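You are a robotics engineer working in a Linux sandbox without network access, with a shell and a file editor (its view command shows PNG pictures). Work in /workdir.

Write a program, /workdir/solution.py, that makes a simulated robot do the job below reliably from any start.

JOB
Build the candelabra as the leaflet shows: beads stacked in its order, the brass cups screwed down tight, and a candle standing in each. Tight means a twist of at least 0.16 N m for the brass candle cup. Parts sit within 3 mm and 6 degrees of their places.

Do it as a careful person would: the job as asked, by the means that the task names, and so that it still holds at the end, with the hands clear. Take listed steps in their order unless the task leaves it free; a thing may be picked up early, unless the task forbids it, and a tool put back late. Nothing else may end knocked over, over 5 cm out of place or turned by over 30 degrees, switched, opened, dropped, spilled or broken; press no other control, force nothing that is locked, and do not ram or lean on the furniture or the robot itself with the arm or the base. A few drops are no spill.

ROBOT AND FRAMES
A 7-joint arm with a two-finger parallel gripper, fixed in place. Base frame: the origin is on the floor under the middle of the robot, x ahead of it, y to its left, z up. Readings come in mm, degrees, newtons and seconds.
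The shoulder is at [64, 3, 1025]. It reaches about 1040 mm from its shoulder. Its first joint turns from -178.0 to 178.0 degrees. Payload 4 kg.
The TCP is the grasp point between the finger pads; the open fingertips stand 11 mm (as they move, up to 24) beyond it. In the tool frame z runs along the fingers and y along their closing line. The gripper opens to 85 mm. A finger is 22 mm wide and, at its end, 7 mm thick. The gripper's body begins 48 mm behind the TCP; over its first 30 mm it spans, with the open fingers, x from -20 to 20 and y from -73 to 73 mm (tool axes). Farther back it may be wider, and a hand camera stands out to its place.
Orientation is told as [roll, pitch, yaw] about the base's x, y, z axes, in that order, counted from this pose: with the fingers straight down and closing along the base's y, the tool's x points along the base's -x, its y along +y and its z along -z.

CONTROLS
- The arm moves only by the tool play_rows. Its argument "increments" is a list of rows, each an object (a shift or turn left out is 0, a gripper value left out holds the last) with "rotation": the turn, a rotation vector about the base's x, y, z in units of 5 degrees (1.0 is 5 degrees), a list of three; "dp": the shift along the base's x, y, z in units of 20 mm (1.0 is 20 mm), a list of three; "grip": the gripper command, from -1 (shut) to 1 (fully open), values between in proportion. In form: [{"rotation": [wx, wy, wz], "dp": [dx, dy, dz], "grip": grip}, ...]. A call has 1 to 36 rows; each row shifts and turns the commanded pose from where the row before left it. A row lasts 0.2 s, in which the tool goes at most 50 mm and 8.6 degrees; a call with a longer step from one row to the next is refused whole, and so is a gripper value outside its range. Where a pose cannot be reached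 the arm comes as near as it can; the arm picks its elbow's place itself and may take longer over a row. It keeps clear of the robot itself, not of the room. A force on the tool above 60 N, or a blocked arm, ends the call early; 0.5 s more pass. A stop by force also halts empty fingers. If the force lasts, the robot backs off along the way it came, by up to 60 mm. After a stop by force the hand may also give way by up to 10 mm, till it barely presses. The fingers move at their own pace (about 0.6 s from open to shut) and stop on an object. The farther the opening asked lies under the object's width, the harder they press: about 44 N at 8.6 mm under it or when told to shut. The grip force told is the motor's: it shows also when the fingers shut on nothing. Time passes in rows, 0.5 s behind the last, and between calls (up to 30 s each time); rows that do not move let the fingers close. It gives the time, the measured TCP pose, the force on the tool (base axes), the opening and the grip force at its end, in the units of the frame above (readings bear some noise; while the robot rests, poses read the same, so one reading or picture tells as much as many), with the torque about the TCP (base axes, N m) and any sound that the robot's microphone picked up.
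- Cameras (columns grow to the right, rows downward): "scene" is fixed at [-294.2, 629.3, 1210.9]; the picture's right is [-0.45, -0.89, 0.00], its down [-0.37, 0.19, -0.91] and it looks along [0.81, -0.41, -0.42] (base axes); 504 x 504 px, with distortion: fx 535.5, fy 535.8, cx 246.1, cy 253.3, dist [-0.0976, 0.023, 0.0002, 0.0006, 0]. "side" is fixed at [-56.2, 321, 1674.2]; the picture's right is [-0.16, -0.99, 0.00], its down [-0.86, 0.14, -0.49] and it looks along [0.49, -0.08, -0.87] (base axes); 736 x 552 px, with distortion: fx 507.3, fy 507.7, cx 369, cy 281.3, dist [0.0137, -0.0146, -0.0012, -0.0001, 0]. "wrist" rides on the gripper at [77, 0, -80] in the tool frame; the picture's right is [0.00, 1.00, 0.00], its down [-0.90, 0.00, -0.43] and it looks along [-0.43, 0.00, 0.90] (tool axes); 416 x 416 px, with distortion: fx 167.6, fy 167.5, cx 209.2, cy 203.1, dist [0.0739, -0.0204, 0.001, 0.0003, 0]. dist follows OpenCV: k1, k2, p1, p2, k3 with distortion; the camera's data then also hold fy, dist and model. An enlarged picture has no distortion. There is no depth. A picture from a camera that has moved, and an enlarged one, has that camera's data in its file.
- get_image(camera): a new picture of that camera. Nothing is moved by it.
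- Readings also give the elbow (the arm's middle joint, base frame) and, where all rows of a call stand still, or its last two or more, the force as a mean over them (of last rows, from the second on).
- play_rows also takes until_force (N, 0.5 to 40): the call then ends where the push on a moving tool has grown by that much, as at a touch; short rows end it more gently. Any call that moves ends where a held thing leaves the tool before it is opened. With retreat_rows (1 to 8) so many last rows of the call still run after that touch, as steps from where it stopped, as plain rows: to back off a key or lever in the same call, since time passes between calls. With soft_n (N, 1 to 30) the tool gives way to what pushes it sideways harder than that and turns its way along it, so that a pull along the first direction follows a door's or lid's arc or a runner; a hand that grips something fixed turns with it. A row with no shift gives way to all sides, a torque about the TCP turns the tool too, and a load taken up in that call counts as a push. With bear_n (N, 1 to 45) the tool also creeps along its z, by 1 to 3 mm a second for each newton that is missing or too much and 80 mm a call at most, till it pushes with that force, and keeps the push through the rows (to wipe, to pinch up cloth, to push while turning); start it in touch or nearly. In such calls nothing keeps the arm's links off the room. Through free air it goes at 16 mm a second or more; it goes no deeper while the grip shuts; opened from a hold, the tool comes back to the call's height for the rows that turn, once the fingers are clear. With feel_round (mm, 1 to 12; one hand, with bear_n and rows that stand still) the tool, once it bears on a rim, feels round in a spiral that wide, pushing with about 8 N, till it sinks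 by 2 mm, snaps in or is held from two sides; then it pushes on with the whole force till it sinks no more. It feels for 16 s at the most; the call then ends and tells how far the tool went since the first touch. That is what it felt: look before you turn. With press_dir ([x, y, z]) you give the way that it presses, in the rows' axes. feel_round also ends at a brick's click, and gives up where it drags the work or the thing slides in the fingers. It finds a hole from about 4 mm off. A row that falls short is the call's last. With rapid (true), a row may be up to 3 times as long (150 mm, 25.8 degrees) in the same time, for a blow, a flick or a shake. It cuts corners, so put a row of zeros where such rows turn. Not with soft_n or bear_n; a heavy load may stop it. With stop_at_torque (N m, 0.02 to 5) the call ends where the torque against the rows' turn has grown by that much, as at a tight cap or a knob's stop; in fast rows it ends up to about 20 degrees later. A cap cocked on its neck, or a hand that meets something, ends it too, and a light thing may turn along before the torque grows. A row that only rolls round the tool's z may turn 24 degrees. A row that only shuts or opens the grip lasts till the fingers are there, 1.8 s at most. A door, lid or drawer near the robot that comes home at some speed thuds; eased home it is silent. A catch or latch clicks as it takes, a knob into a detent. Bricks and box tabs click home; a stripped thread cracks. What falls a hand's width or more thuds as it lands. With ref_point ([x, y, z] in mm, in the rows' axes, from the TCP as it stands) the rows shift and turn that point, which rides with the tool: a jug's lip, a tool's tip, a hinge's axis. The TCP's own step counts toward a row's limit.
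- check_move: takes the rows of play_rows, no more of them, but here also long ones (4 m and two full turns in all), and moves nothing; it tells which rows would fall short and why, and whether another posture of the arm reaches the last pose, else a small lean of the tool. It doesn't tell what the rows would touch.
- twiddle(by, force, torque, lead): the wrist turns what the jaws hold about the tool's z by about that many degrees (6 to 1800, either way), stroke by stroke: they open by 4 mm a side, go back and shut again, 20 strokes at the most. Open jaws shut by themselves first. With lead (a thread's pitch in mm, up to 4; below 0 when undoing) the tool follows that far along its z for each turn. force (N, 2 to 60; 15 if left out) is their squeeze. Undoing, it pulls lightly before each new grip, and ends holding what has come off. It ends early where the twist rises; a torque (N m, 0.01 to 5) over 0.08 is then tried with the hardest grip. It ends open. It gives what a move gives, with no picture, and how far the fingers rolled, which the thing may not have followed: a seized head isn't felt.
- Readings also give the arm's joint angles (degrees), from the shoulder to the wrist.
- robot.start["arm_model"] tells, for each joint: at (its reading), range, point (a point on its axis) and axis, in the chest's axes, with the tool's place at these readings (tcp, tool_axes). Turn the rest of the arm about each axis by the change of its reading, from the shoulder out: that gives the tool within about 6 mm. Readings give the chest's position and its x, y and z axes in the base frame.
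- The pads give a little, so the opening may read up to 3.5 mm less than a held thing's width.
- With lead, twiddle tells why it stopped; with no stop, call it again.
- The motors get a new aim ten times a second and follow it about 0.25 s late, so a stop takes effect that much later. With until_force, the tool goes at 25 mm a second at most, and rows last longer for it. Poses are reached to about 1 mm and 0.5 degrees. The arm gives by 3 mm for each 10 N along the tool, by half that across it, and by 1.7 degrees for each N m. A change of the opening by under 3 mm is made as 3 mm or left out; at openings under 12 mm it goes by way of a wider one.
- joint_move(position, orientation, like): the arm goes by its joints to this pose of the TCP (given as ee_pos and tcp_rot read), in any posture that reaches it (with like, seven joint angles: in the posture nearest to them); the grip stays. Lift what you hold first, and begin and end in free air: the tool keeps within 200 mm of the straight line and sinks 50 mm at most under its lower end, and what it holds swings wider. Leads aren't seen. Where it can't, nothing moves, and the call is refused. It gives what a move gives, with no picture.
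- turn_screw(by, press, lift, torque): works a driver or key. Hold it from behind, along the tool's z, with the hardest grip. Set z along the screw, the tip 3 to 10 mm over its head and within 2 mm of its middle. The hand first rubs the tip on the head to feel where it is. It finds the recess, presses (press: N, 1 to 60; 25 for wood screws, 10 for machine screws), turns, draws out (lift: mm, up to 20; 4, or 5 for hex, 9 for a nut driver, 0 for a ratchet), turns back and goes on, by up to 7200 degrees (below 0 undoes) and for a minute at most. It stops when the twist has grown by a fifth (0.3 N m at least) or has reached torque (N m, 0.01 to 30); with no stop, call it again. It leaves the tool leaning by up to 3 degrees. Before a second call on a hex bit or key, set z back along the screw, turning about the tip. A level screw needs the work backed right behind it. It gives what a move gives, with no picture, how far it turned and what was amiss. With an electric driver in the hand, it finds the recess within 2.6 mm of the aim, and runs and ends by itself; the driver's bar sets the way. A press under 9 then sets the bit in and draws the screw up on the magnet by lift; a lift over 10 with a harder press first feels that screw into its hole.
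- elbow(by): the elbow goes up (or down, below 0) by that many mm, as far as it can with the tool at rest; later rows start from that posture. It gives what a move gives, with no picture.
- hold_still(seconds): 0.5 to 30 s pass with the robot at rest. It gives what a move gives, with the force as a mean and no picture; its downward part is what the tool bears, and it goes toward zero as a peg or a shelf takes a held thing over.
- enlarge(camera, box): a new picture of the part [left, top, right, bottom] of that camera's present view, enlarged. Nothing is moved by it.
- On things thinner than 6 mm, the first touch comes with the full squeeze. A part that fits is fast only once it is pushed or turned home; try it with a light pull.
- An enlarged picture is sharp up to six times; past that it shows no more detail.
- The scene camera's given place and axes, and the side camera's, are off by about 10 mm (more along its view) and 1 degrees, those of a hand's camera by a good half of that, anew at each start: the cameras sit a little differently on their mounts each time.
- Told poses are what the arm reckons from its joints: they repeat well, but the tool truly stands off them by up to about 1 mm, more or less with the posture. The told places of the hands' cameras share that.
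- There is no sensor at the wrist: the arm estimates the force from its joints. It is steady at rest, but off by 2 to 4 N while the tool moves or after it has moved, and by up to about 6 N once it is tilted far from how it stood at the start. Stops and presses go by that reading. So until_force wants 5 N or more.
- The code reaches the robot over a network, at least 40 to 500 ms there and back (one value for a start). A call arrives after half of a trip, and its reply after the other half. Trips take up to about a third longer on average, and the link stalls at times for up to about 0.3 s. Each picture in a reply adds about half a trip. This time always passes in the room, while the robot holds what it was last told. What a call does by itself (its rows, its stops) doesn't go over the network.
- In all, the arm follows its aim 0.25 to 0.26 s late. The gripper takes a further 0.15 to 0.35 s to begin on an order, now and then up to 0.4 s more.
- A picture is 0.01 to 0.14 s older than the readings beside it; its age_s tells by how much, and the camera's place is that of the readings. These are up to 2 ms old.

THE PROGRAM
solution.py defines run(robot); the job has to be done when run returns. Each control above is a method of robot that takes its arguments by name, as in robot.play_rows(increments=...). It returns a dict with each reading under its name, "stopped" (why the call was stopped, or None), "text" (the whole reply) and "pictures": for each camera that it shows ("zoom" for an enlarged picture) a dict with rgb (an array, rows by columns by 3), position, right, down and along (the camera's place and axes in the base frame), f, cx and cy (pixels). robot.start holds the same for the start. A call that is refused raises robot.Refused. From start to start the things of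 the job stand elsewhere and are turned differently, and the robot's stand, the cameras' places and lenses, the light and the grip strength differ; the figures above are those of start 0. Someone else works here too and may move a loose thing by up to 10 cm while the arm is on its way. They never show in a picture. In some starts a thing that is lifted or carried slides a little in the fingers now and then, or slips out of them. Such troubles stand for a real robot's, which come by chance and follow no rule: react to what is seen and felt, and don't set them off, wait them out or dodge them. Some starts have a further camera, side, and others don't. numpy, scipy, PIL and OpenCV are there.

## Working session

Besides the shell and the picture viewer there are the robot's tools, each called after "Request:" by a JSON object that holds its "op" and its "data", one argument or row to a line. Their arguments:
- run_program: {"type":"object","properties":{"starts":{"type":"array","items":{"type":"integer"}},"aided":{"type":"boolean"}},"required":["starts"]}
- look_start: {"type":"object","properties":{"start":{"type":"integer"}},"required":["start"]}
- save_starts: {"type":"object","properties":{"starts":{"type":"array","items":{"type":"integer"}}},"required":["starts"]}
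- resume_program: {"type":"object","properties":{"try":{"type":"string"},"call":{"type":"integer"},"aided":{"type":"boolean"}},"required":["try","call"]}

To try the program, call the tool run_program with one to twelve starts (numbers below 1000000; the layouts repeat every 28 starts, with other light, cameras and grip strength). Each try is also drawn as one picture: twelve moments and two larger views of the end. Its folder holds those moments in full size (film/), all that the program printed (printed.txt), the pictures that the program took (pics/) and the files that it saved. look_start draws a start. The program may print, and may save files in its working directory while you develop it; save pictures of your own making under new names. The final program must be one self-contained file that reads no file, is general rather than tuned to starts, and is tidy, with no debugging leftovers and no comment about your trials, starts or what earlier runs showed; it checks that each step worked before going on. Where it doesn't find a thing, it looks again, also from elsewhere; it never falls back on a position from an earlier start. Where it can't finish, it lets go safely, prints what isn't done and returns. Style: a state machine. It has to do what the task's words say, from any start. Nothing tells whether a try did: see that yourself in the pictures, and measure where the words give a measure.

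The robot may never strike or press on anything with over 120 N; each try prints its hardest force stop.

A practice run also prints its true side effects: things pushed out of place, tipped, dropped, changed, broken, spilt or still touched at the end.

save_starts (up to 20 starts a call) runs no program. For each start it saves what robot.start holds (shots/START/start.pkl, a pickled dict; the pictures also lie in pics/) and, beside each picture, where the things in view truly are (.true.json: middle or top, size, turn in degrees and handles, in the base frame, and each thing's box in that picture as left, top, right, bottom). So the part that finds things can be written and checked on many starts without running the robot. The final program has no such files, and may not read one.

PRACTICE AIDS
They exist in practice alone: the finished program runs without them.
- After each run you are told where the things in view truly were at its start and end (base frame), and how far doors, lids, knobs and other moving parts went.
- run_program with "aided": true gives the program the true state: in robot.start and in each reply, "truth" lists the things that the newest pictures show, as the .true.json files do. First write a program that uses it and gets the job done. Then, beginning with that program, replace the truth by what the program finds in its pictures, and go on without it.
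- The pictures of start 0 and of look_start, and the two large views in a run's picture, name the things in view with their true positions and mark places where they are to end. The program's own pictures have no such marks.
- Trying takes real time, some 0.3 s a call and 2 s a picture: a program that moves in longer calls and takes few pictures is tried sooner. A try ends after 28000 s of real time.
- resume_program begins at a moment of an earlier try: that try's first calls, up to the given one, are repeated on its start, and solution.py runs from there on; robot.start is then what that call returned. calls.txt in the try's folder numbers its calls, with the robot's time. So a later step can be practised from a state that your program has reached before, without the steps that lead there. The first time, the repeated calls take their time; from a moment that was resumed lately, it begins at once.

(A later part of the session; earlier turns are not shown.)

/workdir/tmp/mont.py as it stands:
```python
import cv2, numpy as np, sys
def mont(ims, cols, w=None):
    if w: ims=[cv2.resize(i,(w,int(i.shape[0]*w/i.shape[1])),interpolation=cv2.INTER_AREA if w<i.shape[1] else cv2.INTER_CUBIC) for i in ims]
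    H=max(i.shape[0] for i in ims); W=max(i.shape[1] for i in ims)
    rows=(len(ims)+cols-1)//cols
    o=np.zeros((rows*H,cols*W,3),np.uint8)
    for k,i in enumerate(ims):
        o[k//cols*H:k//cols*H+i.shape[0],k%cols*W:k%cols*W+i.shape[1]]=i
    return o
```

View /workdir/tmp/side0.png

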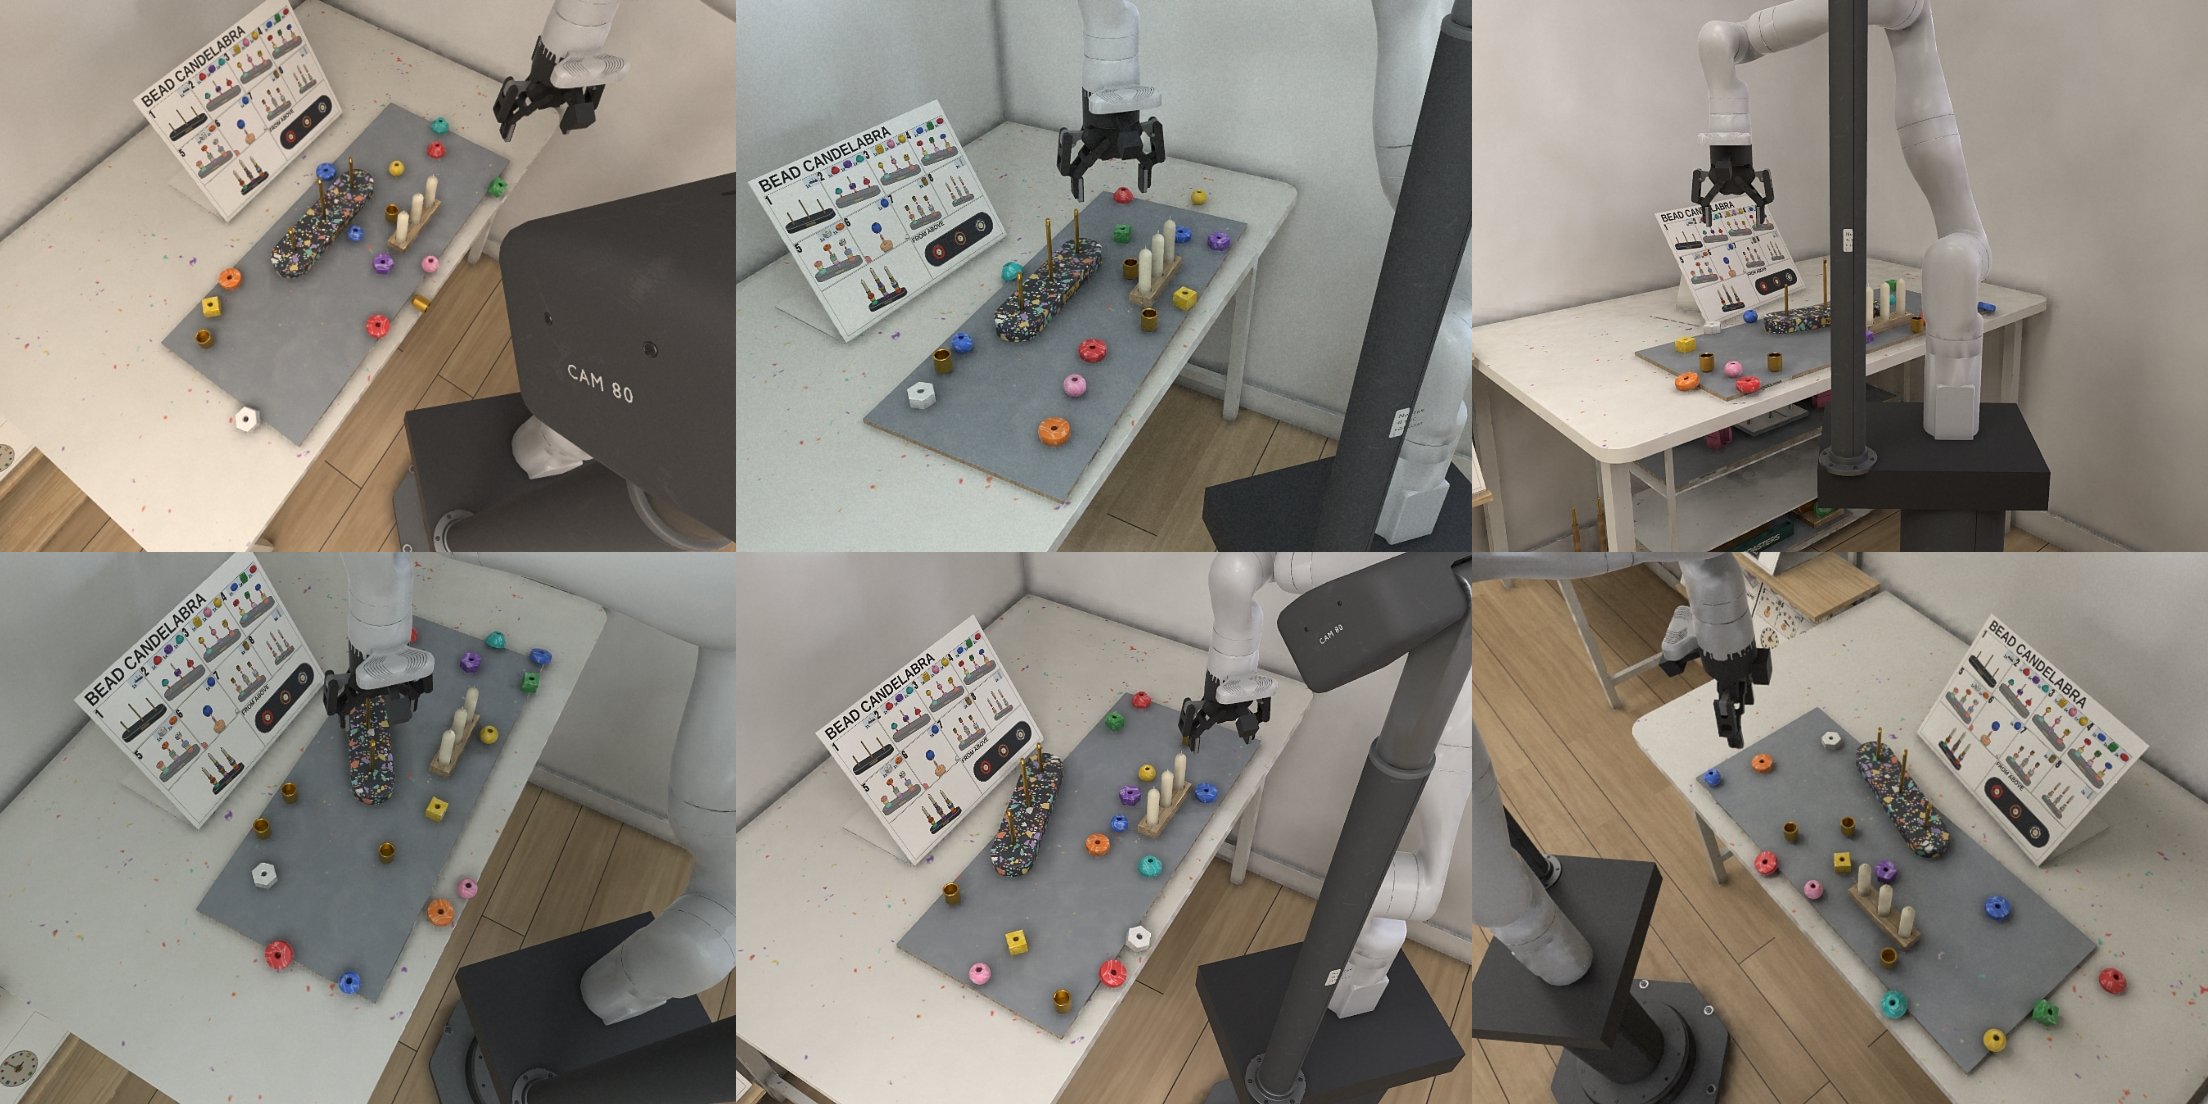

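View /workdir/tmp/side6.png

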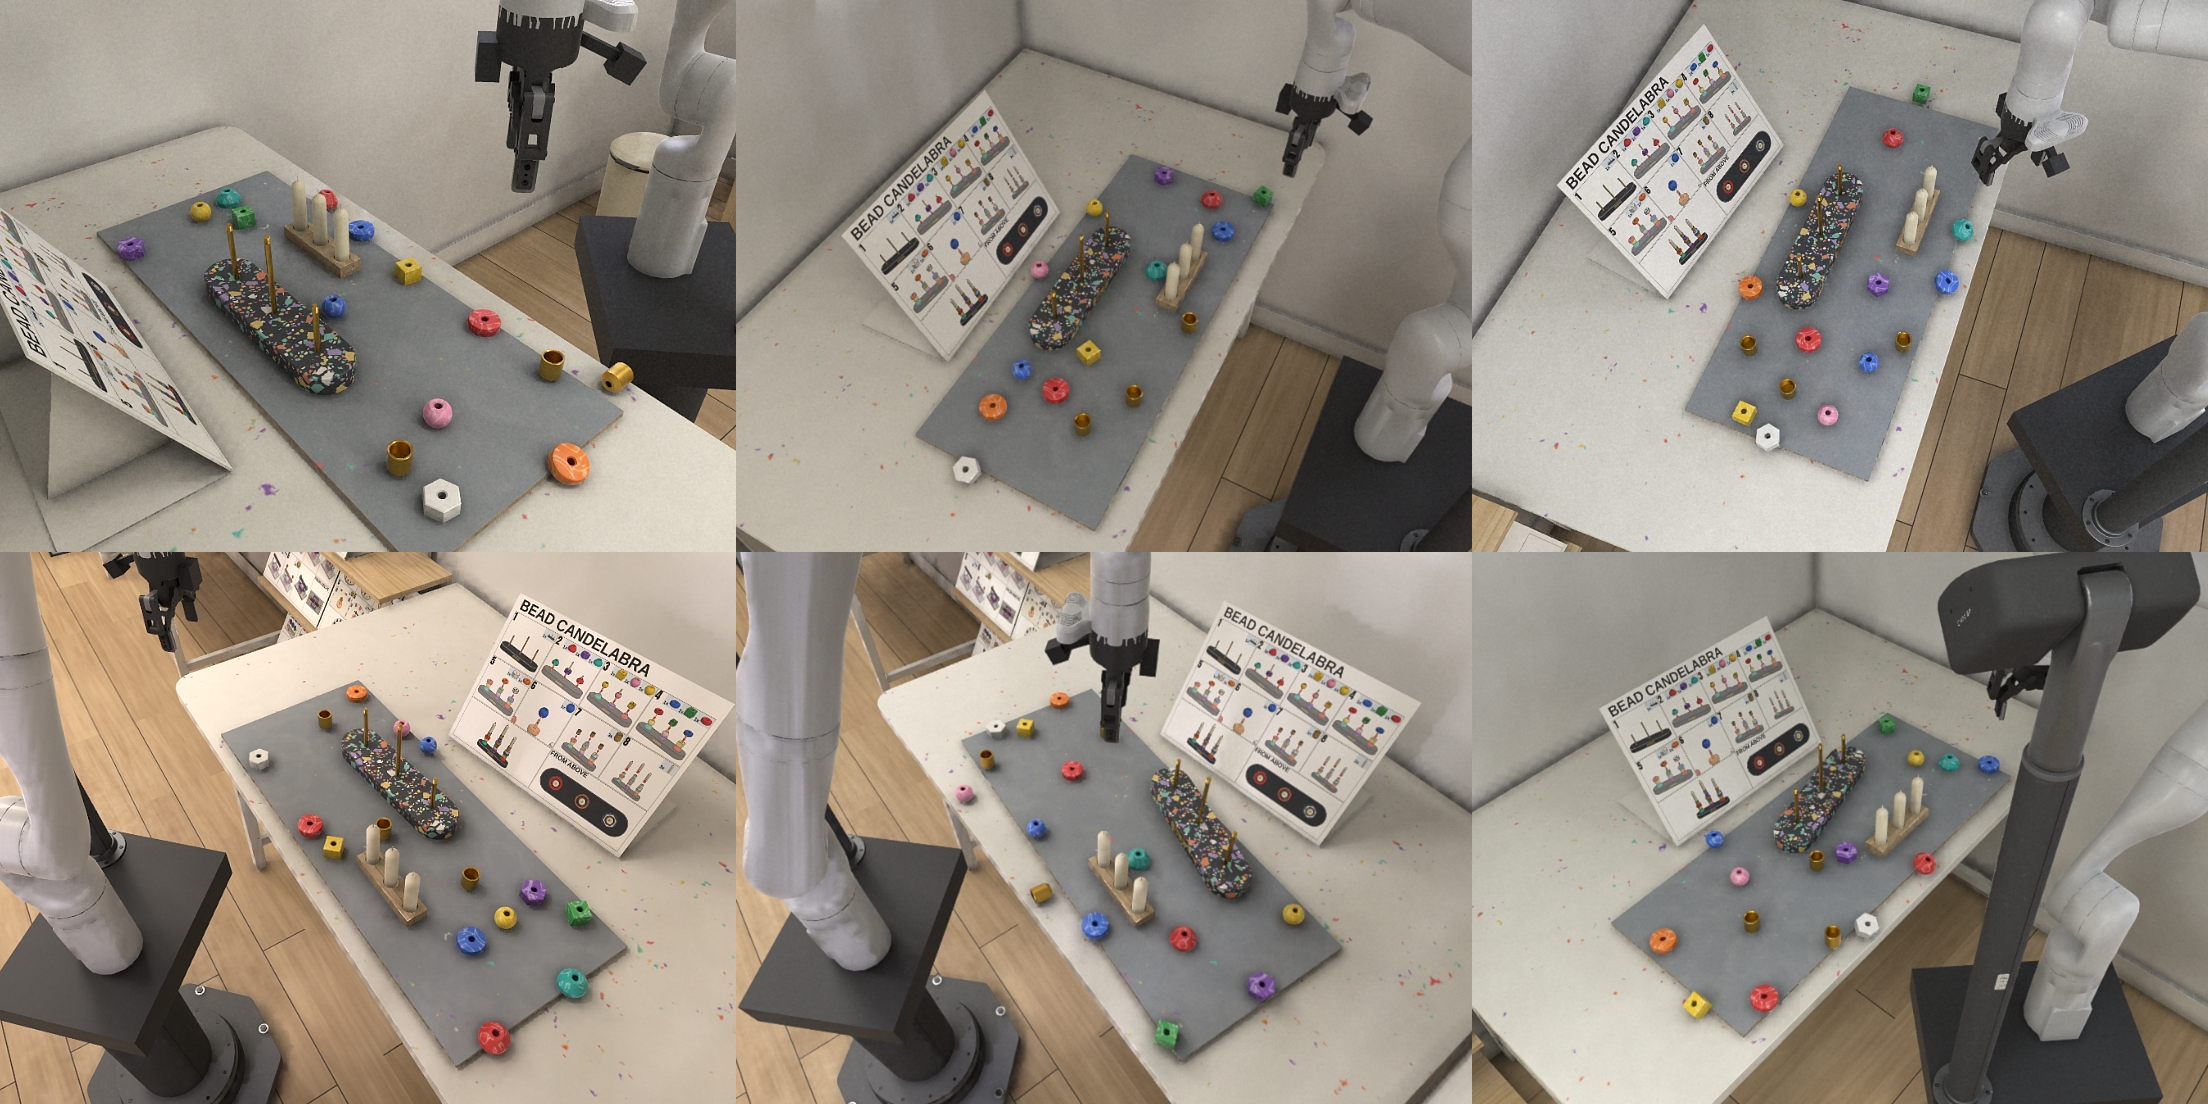

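View /workdir/tmp/side12.png

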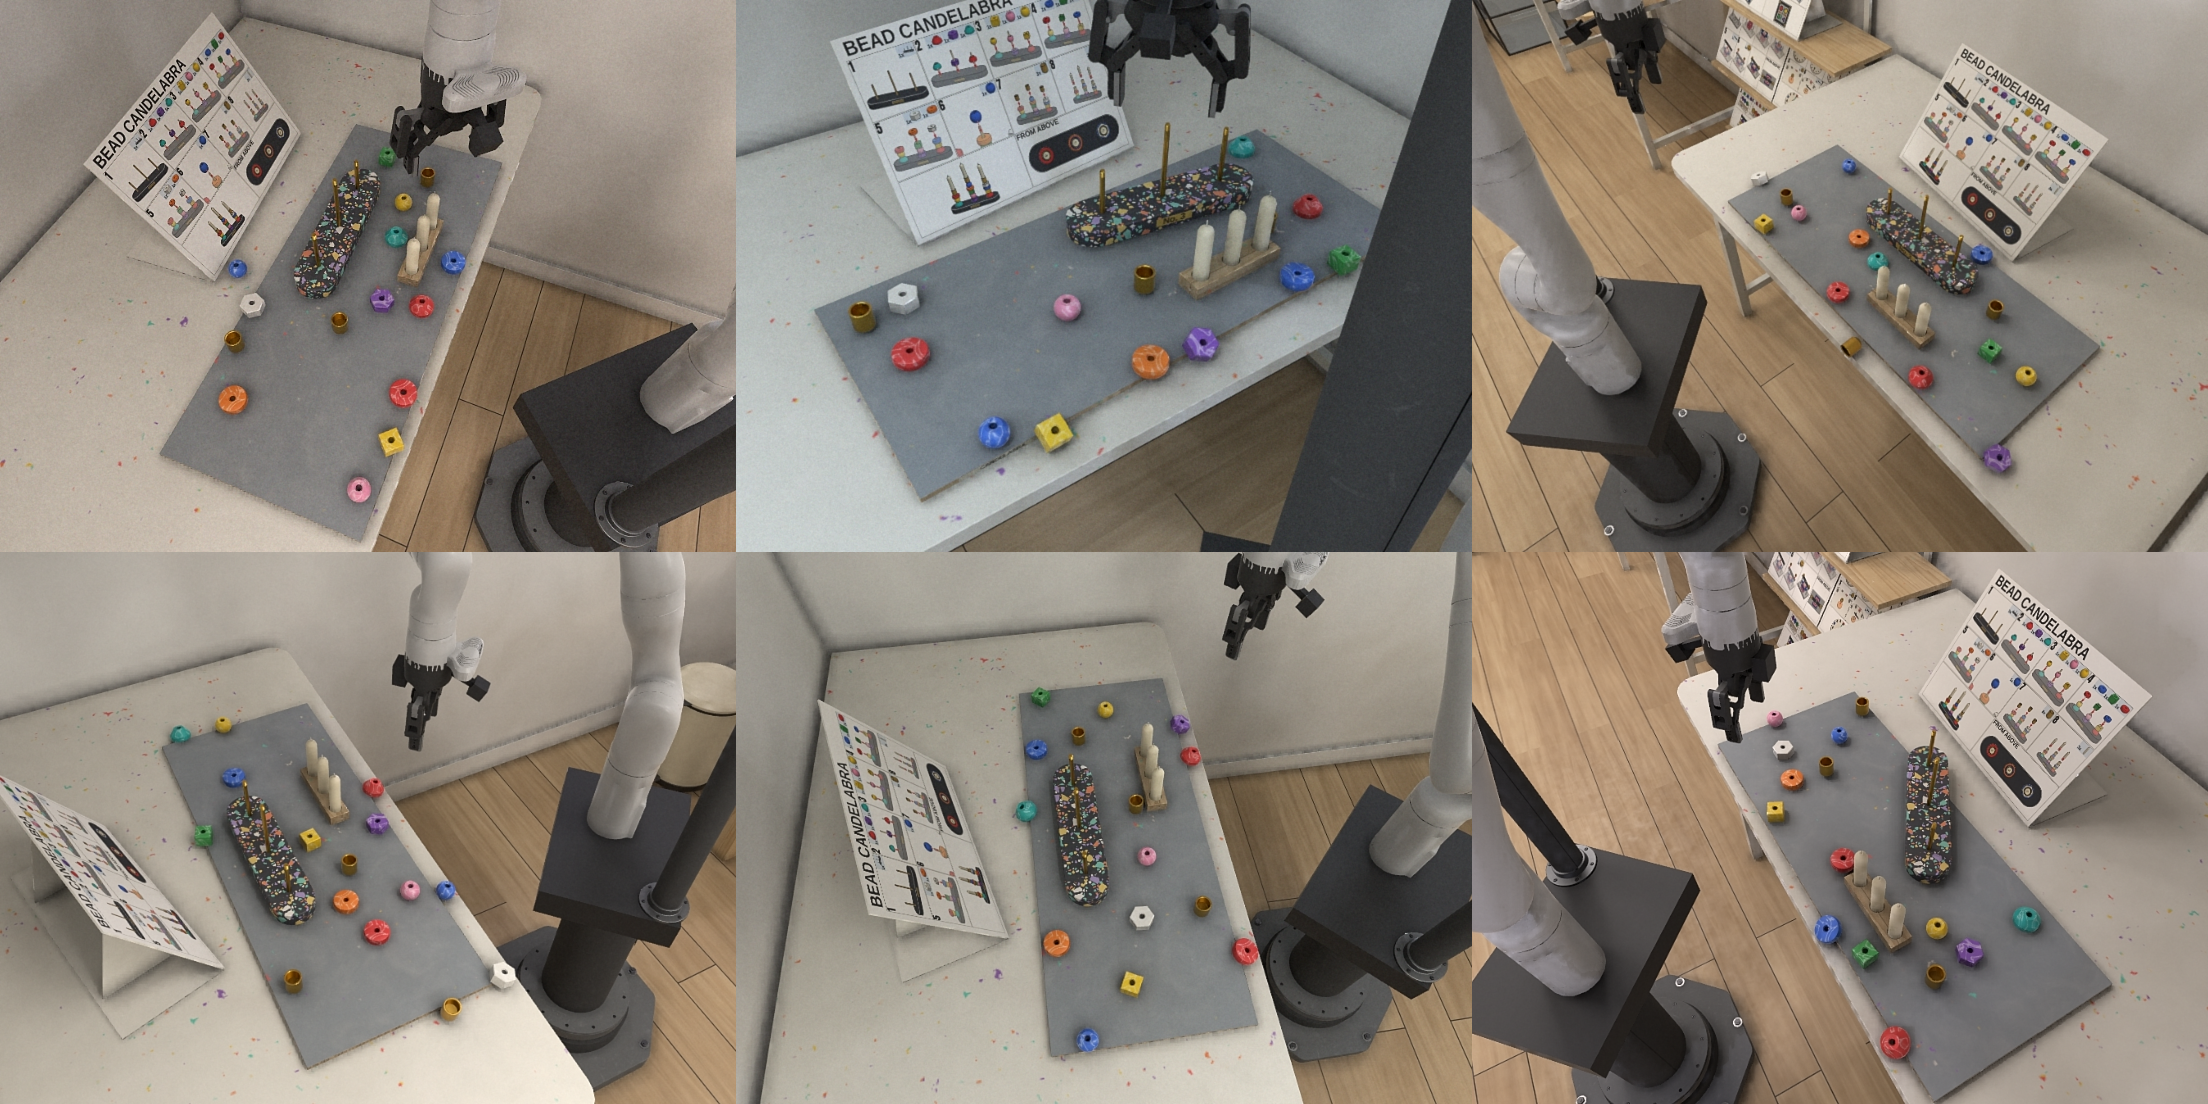

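View /workdir/tmp/side18.png

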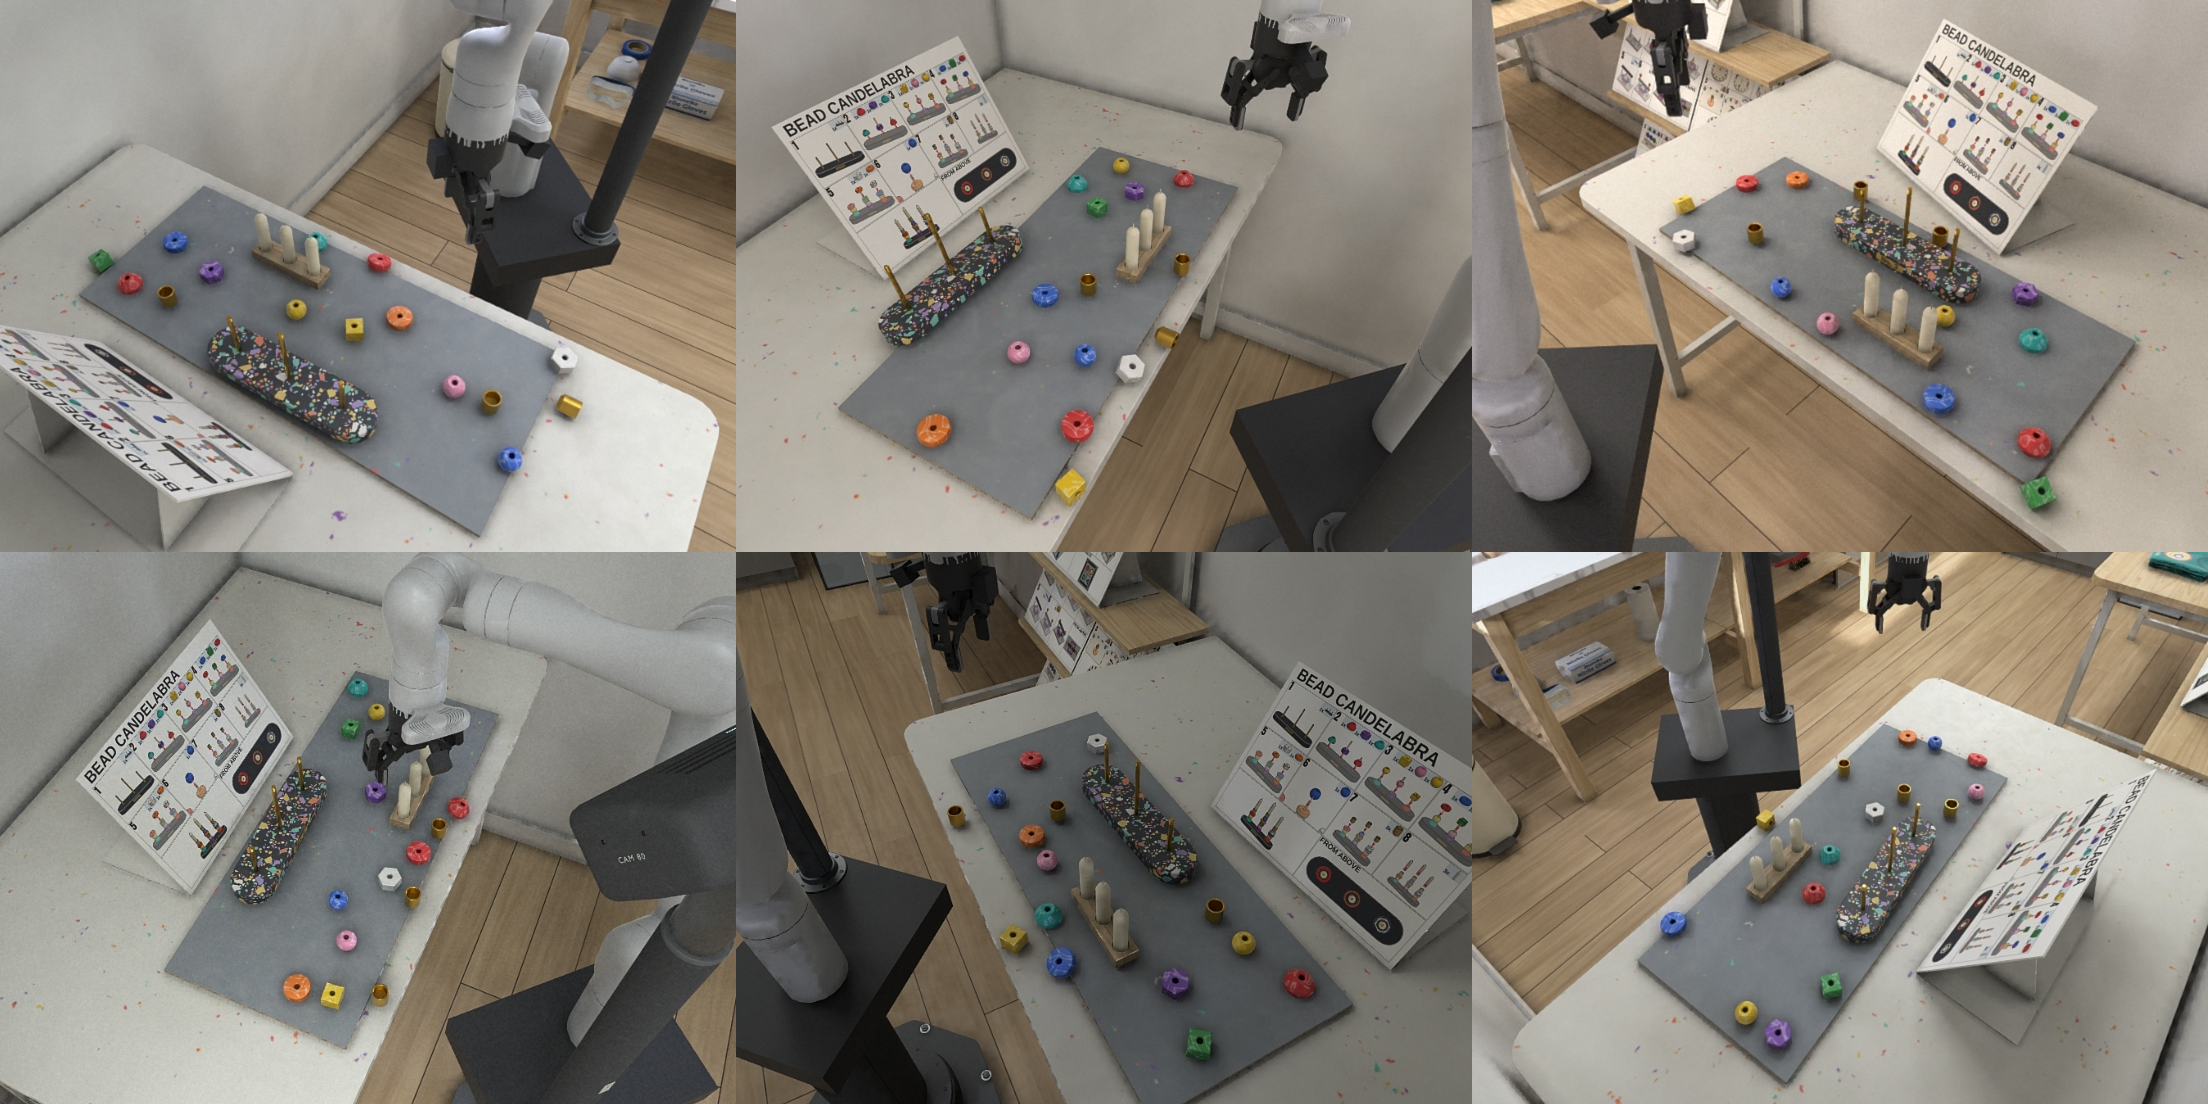

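View /workdir/tmp/side24.png

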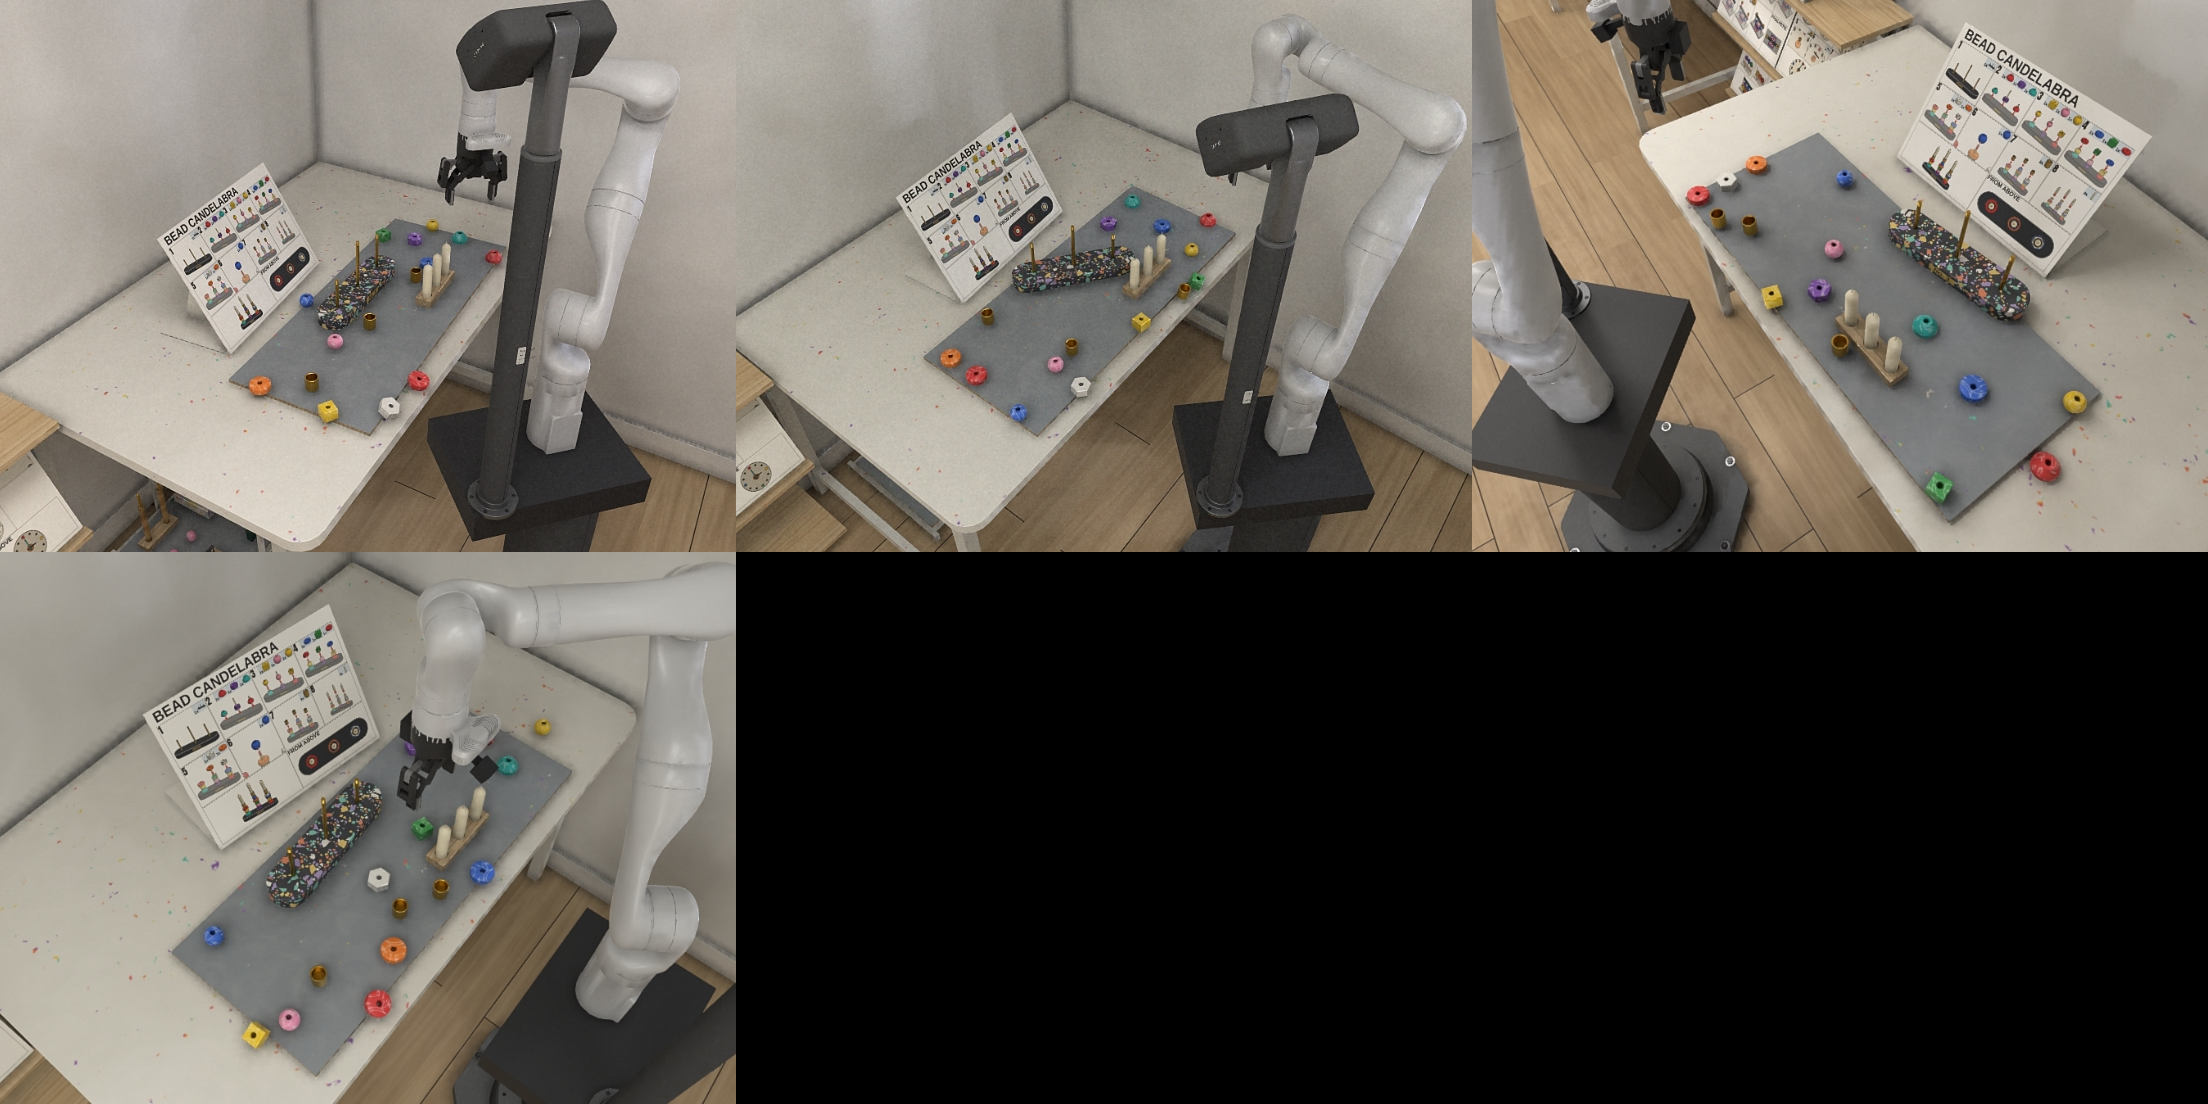

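```bash
cd /workdir; cat > solution.py <<'E'
import numpy as np, cv2, time, os
def run(robot):
    print(os.getcwd())
    s=robot.start
    print(s.get('truth'))
    r=robot.enlarge(camera='side',box=[90,0,410,250])
    print(r['text']); print({k:v for k,v in r['pictures']['zoom'].items() if k!='rgb'}, r['pictures']['zoom']['rgb'].shape)
    for b in ([100,40,220,160],[190,20,310,140],[280,10,400,130],[130,120,250,240],[200,80,320,200],[290,70,410,190],[320,120,530,270]):
        r=robot.enlarge(camera='side',box=b)
    r=robot.enlarge(camera='wrist',box=[0,0,416,416])
    print(r['text']); print({k:v for k,v in r['pictures']['zoom'].items() if k!='rgb'}, r['pictures']['zoom']['rgb'].shape)
    r=robot.enlarge(camera='wrist',box=[100,100,308,308])
    print(r['text']); print({k:v for k,v in r['pictures']['zoom'].items() if k!='rgb'}, r['pictures']['zoom']['rgb'].shape)
    r=robot.enlarge(camera='wrist',box=[100,100,308,200])
    print(r['text']); print({k:v for k,v in r['pictures']['zoom'].items() if k!='rgb'}, r['pictures']['zoom']['rgb'].shape)
    r=robot.play_rows(increments=[{'dp':[0,0,1]}])
    print(r['text'], r.keys(), r['pictures'].keys())
    r=robot.get_image(camera='wrist')
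    print(r['text'], r.keys(), r['pictures'].keys())
    r=robot.hold_still(seconds=0.5)
    print(r['text'], r.keys(), r['pictures'].keys())
    r=robot.check_move(increments=[{'dp':[10,0,-10]}])
    print(r['text'], r.keys(), r['pictures'].keys())
    r=robot.check_move(increments=[{'dp':[10,0,-10]},{'dp':[20,0,0]}])
    print(r['text'], r.keys(), r['pictures'].keys())
    print([a for a in dir(robot) if not a.startswith('_')])
E
```

```text
(no output)
```

Request:
{"op": "run_program", "data": {
  "starts": [13],
  "aided": true
}}

```text
start 13: the program ran to its end; ended at 3 s after 16 calls; force stops 0; side effects: none; picture: runs/003_start13/film.png
truly, at the start (base frame, mm): candelabra base middle [672.0, 345.0, 827.0], turned -53.0 degrees; teal cone bead middle [868.0, 239.0, 761.0], turned 22.0 degrees; yellow ball bead middle [746.0, -20.0, 756.0], turned -30.0 degrees; red disc bead middle [310.0, 602.0, 757.0], turned 173.0 degrees; purple hexagon bead middle [406.0, 251.0, 758.0], turned 12.0 degrees; pink ball bead middle [427.0, 430.0, 763.0], turned 31.0 degrees; green cube bead middle [605.0, 74.0, 762.0], turned 41.0 degrees; orange disc bead middle [364.0, 308.0, 757.0], turned 150.0 degrees; blue ball bead middle [218.0, 461.0, 763.0], turned -150.0 degrees; red cone bead middle [726.0, 125.0, 761.0], turned 15.0 degrees; yellow cube bead middle [236.0, 397.0, 757.0], turned -132.0 degrees; blue disc bead middle [561.0, 137.0, 757.0], turned -4.0 degrees; white hexagon bead middle [398.0, 649.0, 759.0], turned 177.0 degrees; candle middle [520.0, 267.0, 805.0], turned -43.0 degrees; candle middle [560.0, 229.0, 805.0], turned -43.0 degrees; candle middle [601.0, 192.0, 805.0], turned -43.0 degrees
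truly, at the end (base frame, mm): candelabra base middle [672.0, 345.0, 827.0], turned -53.0 degrees; teal cone bead middle [868.0, 239.0, 761.0], turned 22.0 degrees; yellow ball bead middle [746.0, -20.0, 756.0], turned -30.0 degrees; red disc bead middle [310.0, 602.0, 757.0], turned 173.0 degrees; purple hexagon bead middle [406.0, 251.0, 758.0], turned 12.0 degrees; pink ball bead middle [427.0, 430.0, 763.0], turned 31.0 degrees; green cube bead middle [605.0, 74.0, 762.0], turned 41.0 degrees; orange disc bead middle [364.0, 308.0, 757.0], turned 150.0 degrees; blue ball bead middle [218.0, 461.0, 763.0], turned -150.0 degrees; red cone bead middle [726.0, 125.0, 761.0], turned 15.0 degrees; yellow cube bead middle [236.0, 397.0, 757.0], turned -132.0 degrees; blue disc bead middle [561.0, 137.0, 757.0], turned -4.0 degrees; white hexagon bead middle [398.0, 649.0, 759.0], turned 177.0 degrees; candle middle [520.0, 267.0, 805.0], turned -43.0 degrees; candle middle [560.0, 229.0, 805.0], turned -43.0 degrees; candle middle [601.0, 192.0, 805.0], turned -43.0 degrees
 array([ 9.027e-01, -4.000e-04,  4.304e-01]), 'along': array([ 4.304e-01, -8.000e-04, -9.027e-01]), 'f': 175.0, 'cx': 209.7, 'cy': 203.4, 'age_s': 0.046} (416, 416, 3)
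2.05 times; it has an f, cx and cy of its own
{'position': array([ 329.8,  316.6, 1176. ]), 'right': array([ 7.e-04,  1.e+00, -5.e-04]), 'down': array([ 9.027e-01, -4.000e-04,  4.304e-01]), 'along': array([ 4.304e-01, -8.000e-04, -9.027e-01]), 'f': 343.3, 'cx': 218.0, 'cy': 206.5, 'age_s': 0.026} (416, 416, 3)
2.05 times; it has an f, cx and cy of its own
{'position': array([ 329.8,  316.6, 1176. ]), 'right': array([ 7.e-04,  1.e+00, -5.e-04]), 'down': array([ 9.026e-01, -4.000e-04,  4.304e-01]), 'along': array([ 4.304e-01, -8.000e-04, -9.026e-01]), 'f': 343.4, 'cx': 218.0, 'cy': 314.4, 'age_s': 0.04} (416, 416, 3)
t: 1.7
ee_pos: [406.8, 316.9, 1116.6]
tcp_rot: [0.1, -0.1, 0.0]
ft_force: [0.4, -0.2, -2.1]
moment: [-0.06, -0.14, -0.05]
grip_width: 85.1
gripper_force: 0.0
joint angles: [41.9, 21.6, -0.6, 66.6, 0.2, 91.7, 137.5]
elbow: [179.1, 99.0, 1416.0]
joints allow a turn about the tool's z of: [350.0, -40.0]
chest position: [-0.1, -0.0, 1024.8]
chest axes: [[1.0, 0.0, 0.0], [0.0, 1.0, 0.0], [0.0, 0.0, 1.0]] dict_keys(['stopped', 'text', 't', 'ee_pos', 'tcp_rot', 'ft_force', 'moment', 'grip_width', 'gripper_force', 'joint angles', 'elbow', "joints allow a turn about the tool's z of", 'chest position', 'chest axes', 'truth', 'pictures']) dict_keys([])
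taken dict_keys(['stopped', 'text', 'taken', 'truth', 'pictures']) dict_keys(['wrist'])
t: 2.8
ee_pos: [406.4, 316.5, 1116.7]
tcp_rot: [0.1, 0.0, 0.0]
ft_force: [0.1, -0.2, -1.8]
mean force: [0.2, -0.13, -1.84]
moment: [0.01, -0.21, -0.02]
grip_width: 85.1
gripper_force: 0.1
joint angles: [41.9, 21.6, -0.6, 66.6, 0.2, 91.8, 137.5]
elbow: [179.1, 99.0, 1416.0]
chest position: [-0.1, -0.0, 1024.8]
chest axes: [[1.0, 0.0, 0.0], [0.0, 1.0, 0.0], [0.0, 0.0, 1.0]] dict_keys(['stopped', 'text', 't', 'ee_pos', 'tcp_rot', 'ft_force', 'mean force', 'moment', 'grip_width', 'gripper_force', 'joint angles', 'elbow', 'chest position', 'chest axes', 'truth', 'pictures']) dict_keys([])
every row is in reach dict_keys(['stopped', 'text', 'every row is in reach', 'truth', 'pictures']) dict_keys([])
would fall short: row 2 (row 2: joint 4 at its end (1 is at the shoulder); short by 312.0 mm and 0.0 degrees; no clear posture reaches the last pose from here) dict_keys(['stopped', 'text', 'would fall short', 'truth', 'pictures']) dict_keys([])
['Refused', 'start']
```

```bash
cd /workdir; ls -R runs/003_start13 | head -60; cat runs/003_start13/printed.txt | cut -c1-1500 | head -20; cat runs/003_start13/calls.txt
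```

```text
runs/003_start13:
calls.txt
film
film.png
pics
printed.txt
solution.py

runs/003_start13/film:
00_0s.png
01_0s.png
02_0s.png
03_0s.png
04_0s.png
05_0s.png
06_3s.png
07_3s.png
08_3s.png
09_3s.png
10_3s.png
11_3s.png

runs/003_start13/pics:
000_scene.json
000_scene.png
000_side.json
000_side.png
000_wrist.json
000_wrist.png
001_zoom.json
001_zoom.png
002_zoom.json
002_zoom.png
003_zoom.json
003_zoom.png
004_zoom.json
004_zoom.png
005_zoom.json
005_zoom.png
006_zoom.json
006_zoom.png
007_zoom.json
007_zoom.png
008_zoom.json
008_zoom.png
009_zoom.json
009_zoom.png
010_zoom.json
010_zoom.png
011_zoom.json
011_zoom.png
013_wrist.json
013_wrist.png
/workdir/runs/003_start13
[{'name': 'candelabra base', 'centre': [672.0, 345.0, 827.0], 'size': [310.0, 80.0, 157.0], 'yaw': -53.0, 'tilt': 0, 'foot_top_z': [749.0, 906.0]}, {'name': 'teal cone bead', 'centre': [868.0, 239.0, 761.0], 'size': [44.0, 44.0, 24.0], 'yaw': 22.0, 'tilt': 0, 'foot_top_z': [749.0, 773.0]}, {'name': 'yellow ball bead', 'centre': [746.0, -20.0, 756.0], 'size': [35.0, 35.0, 28.0], 'yaw': -30.0, 'tilt': 17, 'foot_top_z': [738.0, 775.0]}, {'name': 'red disc bead', 'centre': [310.0, 602.0, 757.0], 'size': [46.0, 46.0, 16.0], 'yaw': 173.0, 'tilt': 0, 'foot_top_z': [749.0, 765.0]}, {'name': 'purple hexagon bead', 'centre': [406.0, 251.0, 758.0], 'size': [38.0, 44.0, 20.0], 'yaw': 12.0, 'tilt': 26, 'foot_top_z': [737.0, 779.0]}, {'name': 'pink ball bead', 'centre': [427.0, 430.0, 763.0], 'size': [35.0, 35.0, 28.0], 'yaw': 31.0, 'tilt': 0, 'foot_top_z': [749.0, 777.0]}, {'name': 'green cube bead', 'centre': [605.0, 74.0, 762.0], 'size': [30.0, 30.0, 26.0], 'yaw': 41.0, 'tilt': 0, 'foot_top_z': [749.0, 775.0]}, {'name': 'orange disc bead', 'centre': [364.0, 308.0, 757.0], 'size': [46.0, 46.0, 16.0], 'yaw':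 150.0, 'tilt': 0, 'foot_top_z': [749.0, 765.0]}, {'name': 'blue ball bead', 'centre': [218.0, 461.0, 763.0], 'size': [35.0, 35.0, 28.0], 'yaw': -150.0, 'tilt': 0, 'foot_top_z': [749.0, 777.0]}, {'name': 'red cone bead', 'centre': [726.0, 125.0, 761.0], 'size': [44.0, 44.0, 24.0], 'yaw': 15.0, 'tilt': 0, 'foot_top_z': [749.0, 773.0]}, {'name': 'yellow cube bead', 'centre': [236.0, 397.
2.21 times; it has an f, cx and cy of its own
{'position': array([-234.7,  242.8, 1454.1]), 'right': array([ 0.2058, -0.9786,  0.    ]), 'down': array([-0.6625, -0.1393, -0.736 ]), 'along': array([ 0.7202,  0.1514, -0.677 ]), 'f': 1641.0, 'cx': 630.2, 'cy': 618.9, 'age_s': 0.041} (550, 736, 3)
1.04 times; it has an f, cx and cy of its own
{'position': array([ 329.8,  316.6, 1176. ]), 'right': array([ 7.e-04,  1.e+00, -5.e-04]), 'down': array([ 9.027e-01, -4.000e-04,  4.304e-01]), 'along': array([ 4.304e-01, -8.000e-04, -9.027e-01]), 'f': 175.0, 'cx': 209.7, 'cy': 203.4, 'age_s': 0.046} (416, 416, 3)
2.05 times; it has an f, cx and cy of its own
{'position': array([ 329.8,  316.6, 1176. ]), 'right': array([ 7.e-04,  1.e+00, -5.e-04]), 'down': array([ 9.027e-01, -4.000e-04,  4.304e-01]), 'along': array([ 4.304e-01, -8.000e-04, -9.027e-01]), 'f': 343.3, 'cx': 218.0, 'cy': 206.5, 'age_s': 0.026} (416, 416, 3)
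2.05 times; it has an f, cx and cy of its own
{'position': array([ 329.8,  316.6, 1176. ]), 'right': array([ 7.e-04,  1.e+00, -5.e-04]), 'down': array([ 9.026e-01, -4.000e-04,  4.304e-01]), 'along': array([ 4.304e-01, -8.000e-04, -9.026e-01]), 'f': 343.4, 'cx': 218.0, 'cy': 314.4, 'age_s': 0.04} (416, 416, 3)
t: 1.7
ee_pos: [406.8, 316.9, 1116.6]
tcp_rot: [0.1, -0.1, 0.0]
ft_force: [0.4, -0.2, -2.1]
moment: [-0.06, -0.14, -0.05]
grip_width: 85.1
gripper_force: 0.0
joint angles: [41.9, 21.6, -0.6, 66.6, 0.2, 91.7, 137.5]
elbow: [179.1, 99.0, 1416.0]
joints allow a turn about the tool's z of: [350.0, -40.0]
1 0.1 s enlarge
2 0.2 s enlarge
3 0.2 s enlarge
4 0.3 s enlarge
5 0.4 s enlarge
6 0.5 s enlarge
7 0.6 s enlarge
8 0.7 s enlarge
9 0.8 s enlarge
10 0.8 s enlarge
11 0.9 s enlarge
12 1.7 s play_rows
13 1.8 s get_image
14 2.8 s hold_still
15 2.9 s check_move
16 2.9 s check_move
```

View /workdir/runs/003_start13/film.png

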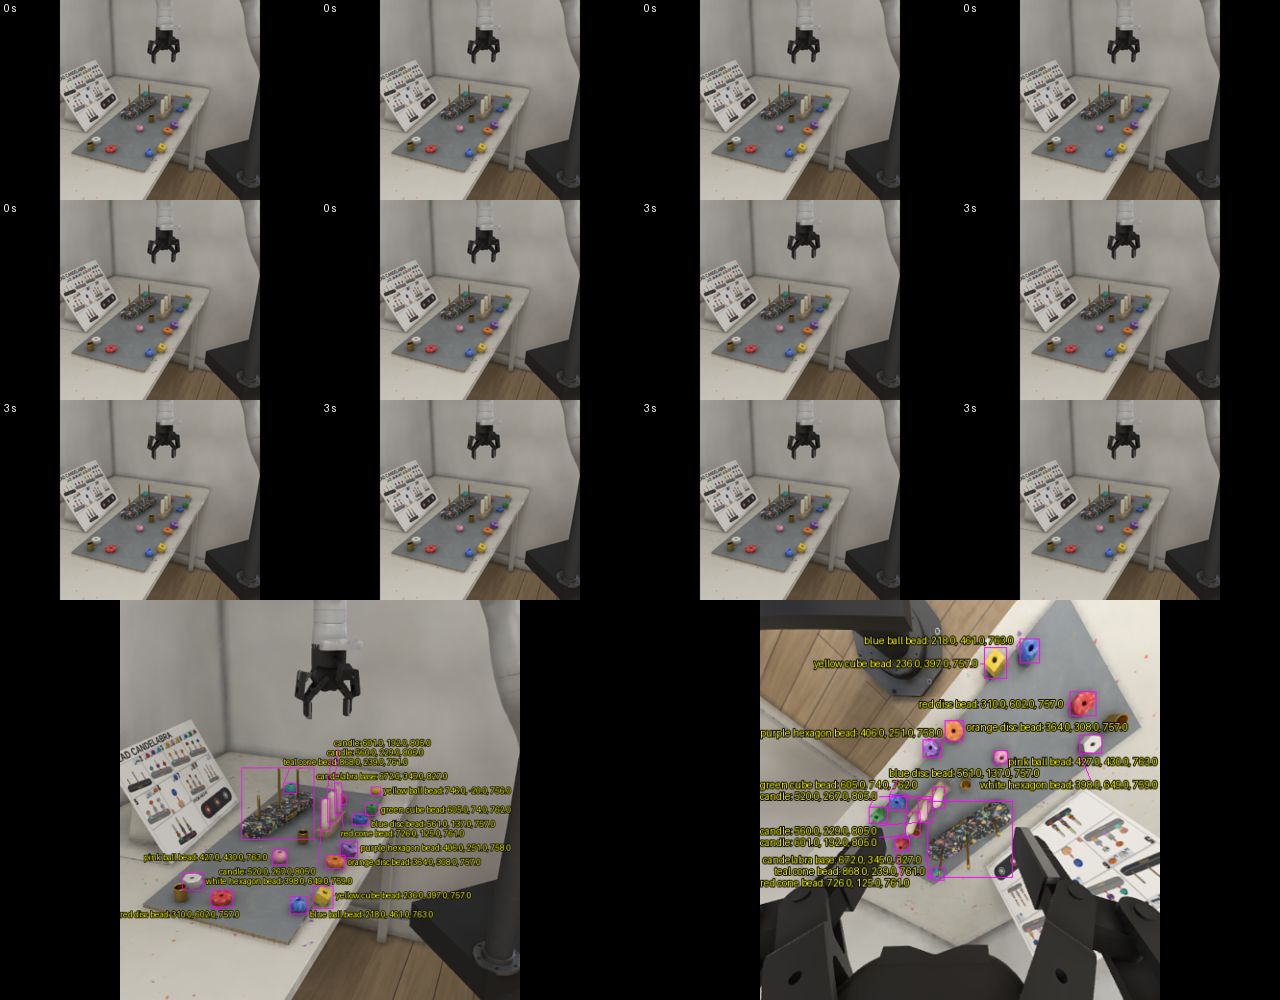

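```bash
cd /workdir; python3 -c "
import sys; sys.path.insert(0,'tmp')
from mont import *
cv2.imwrite('tmp/a.png',mont([cv2.imread(f'runs/003_start13/pics/00{s}_zoom.png') for s in range(2,8)],3))
"
```

```text
(no output)
```

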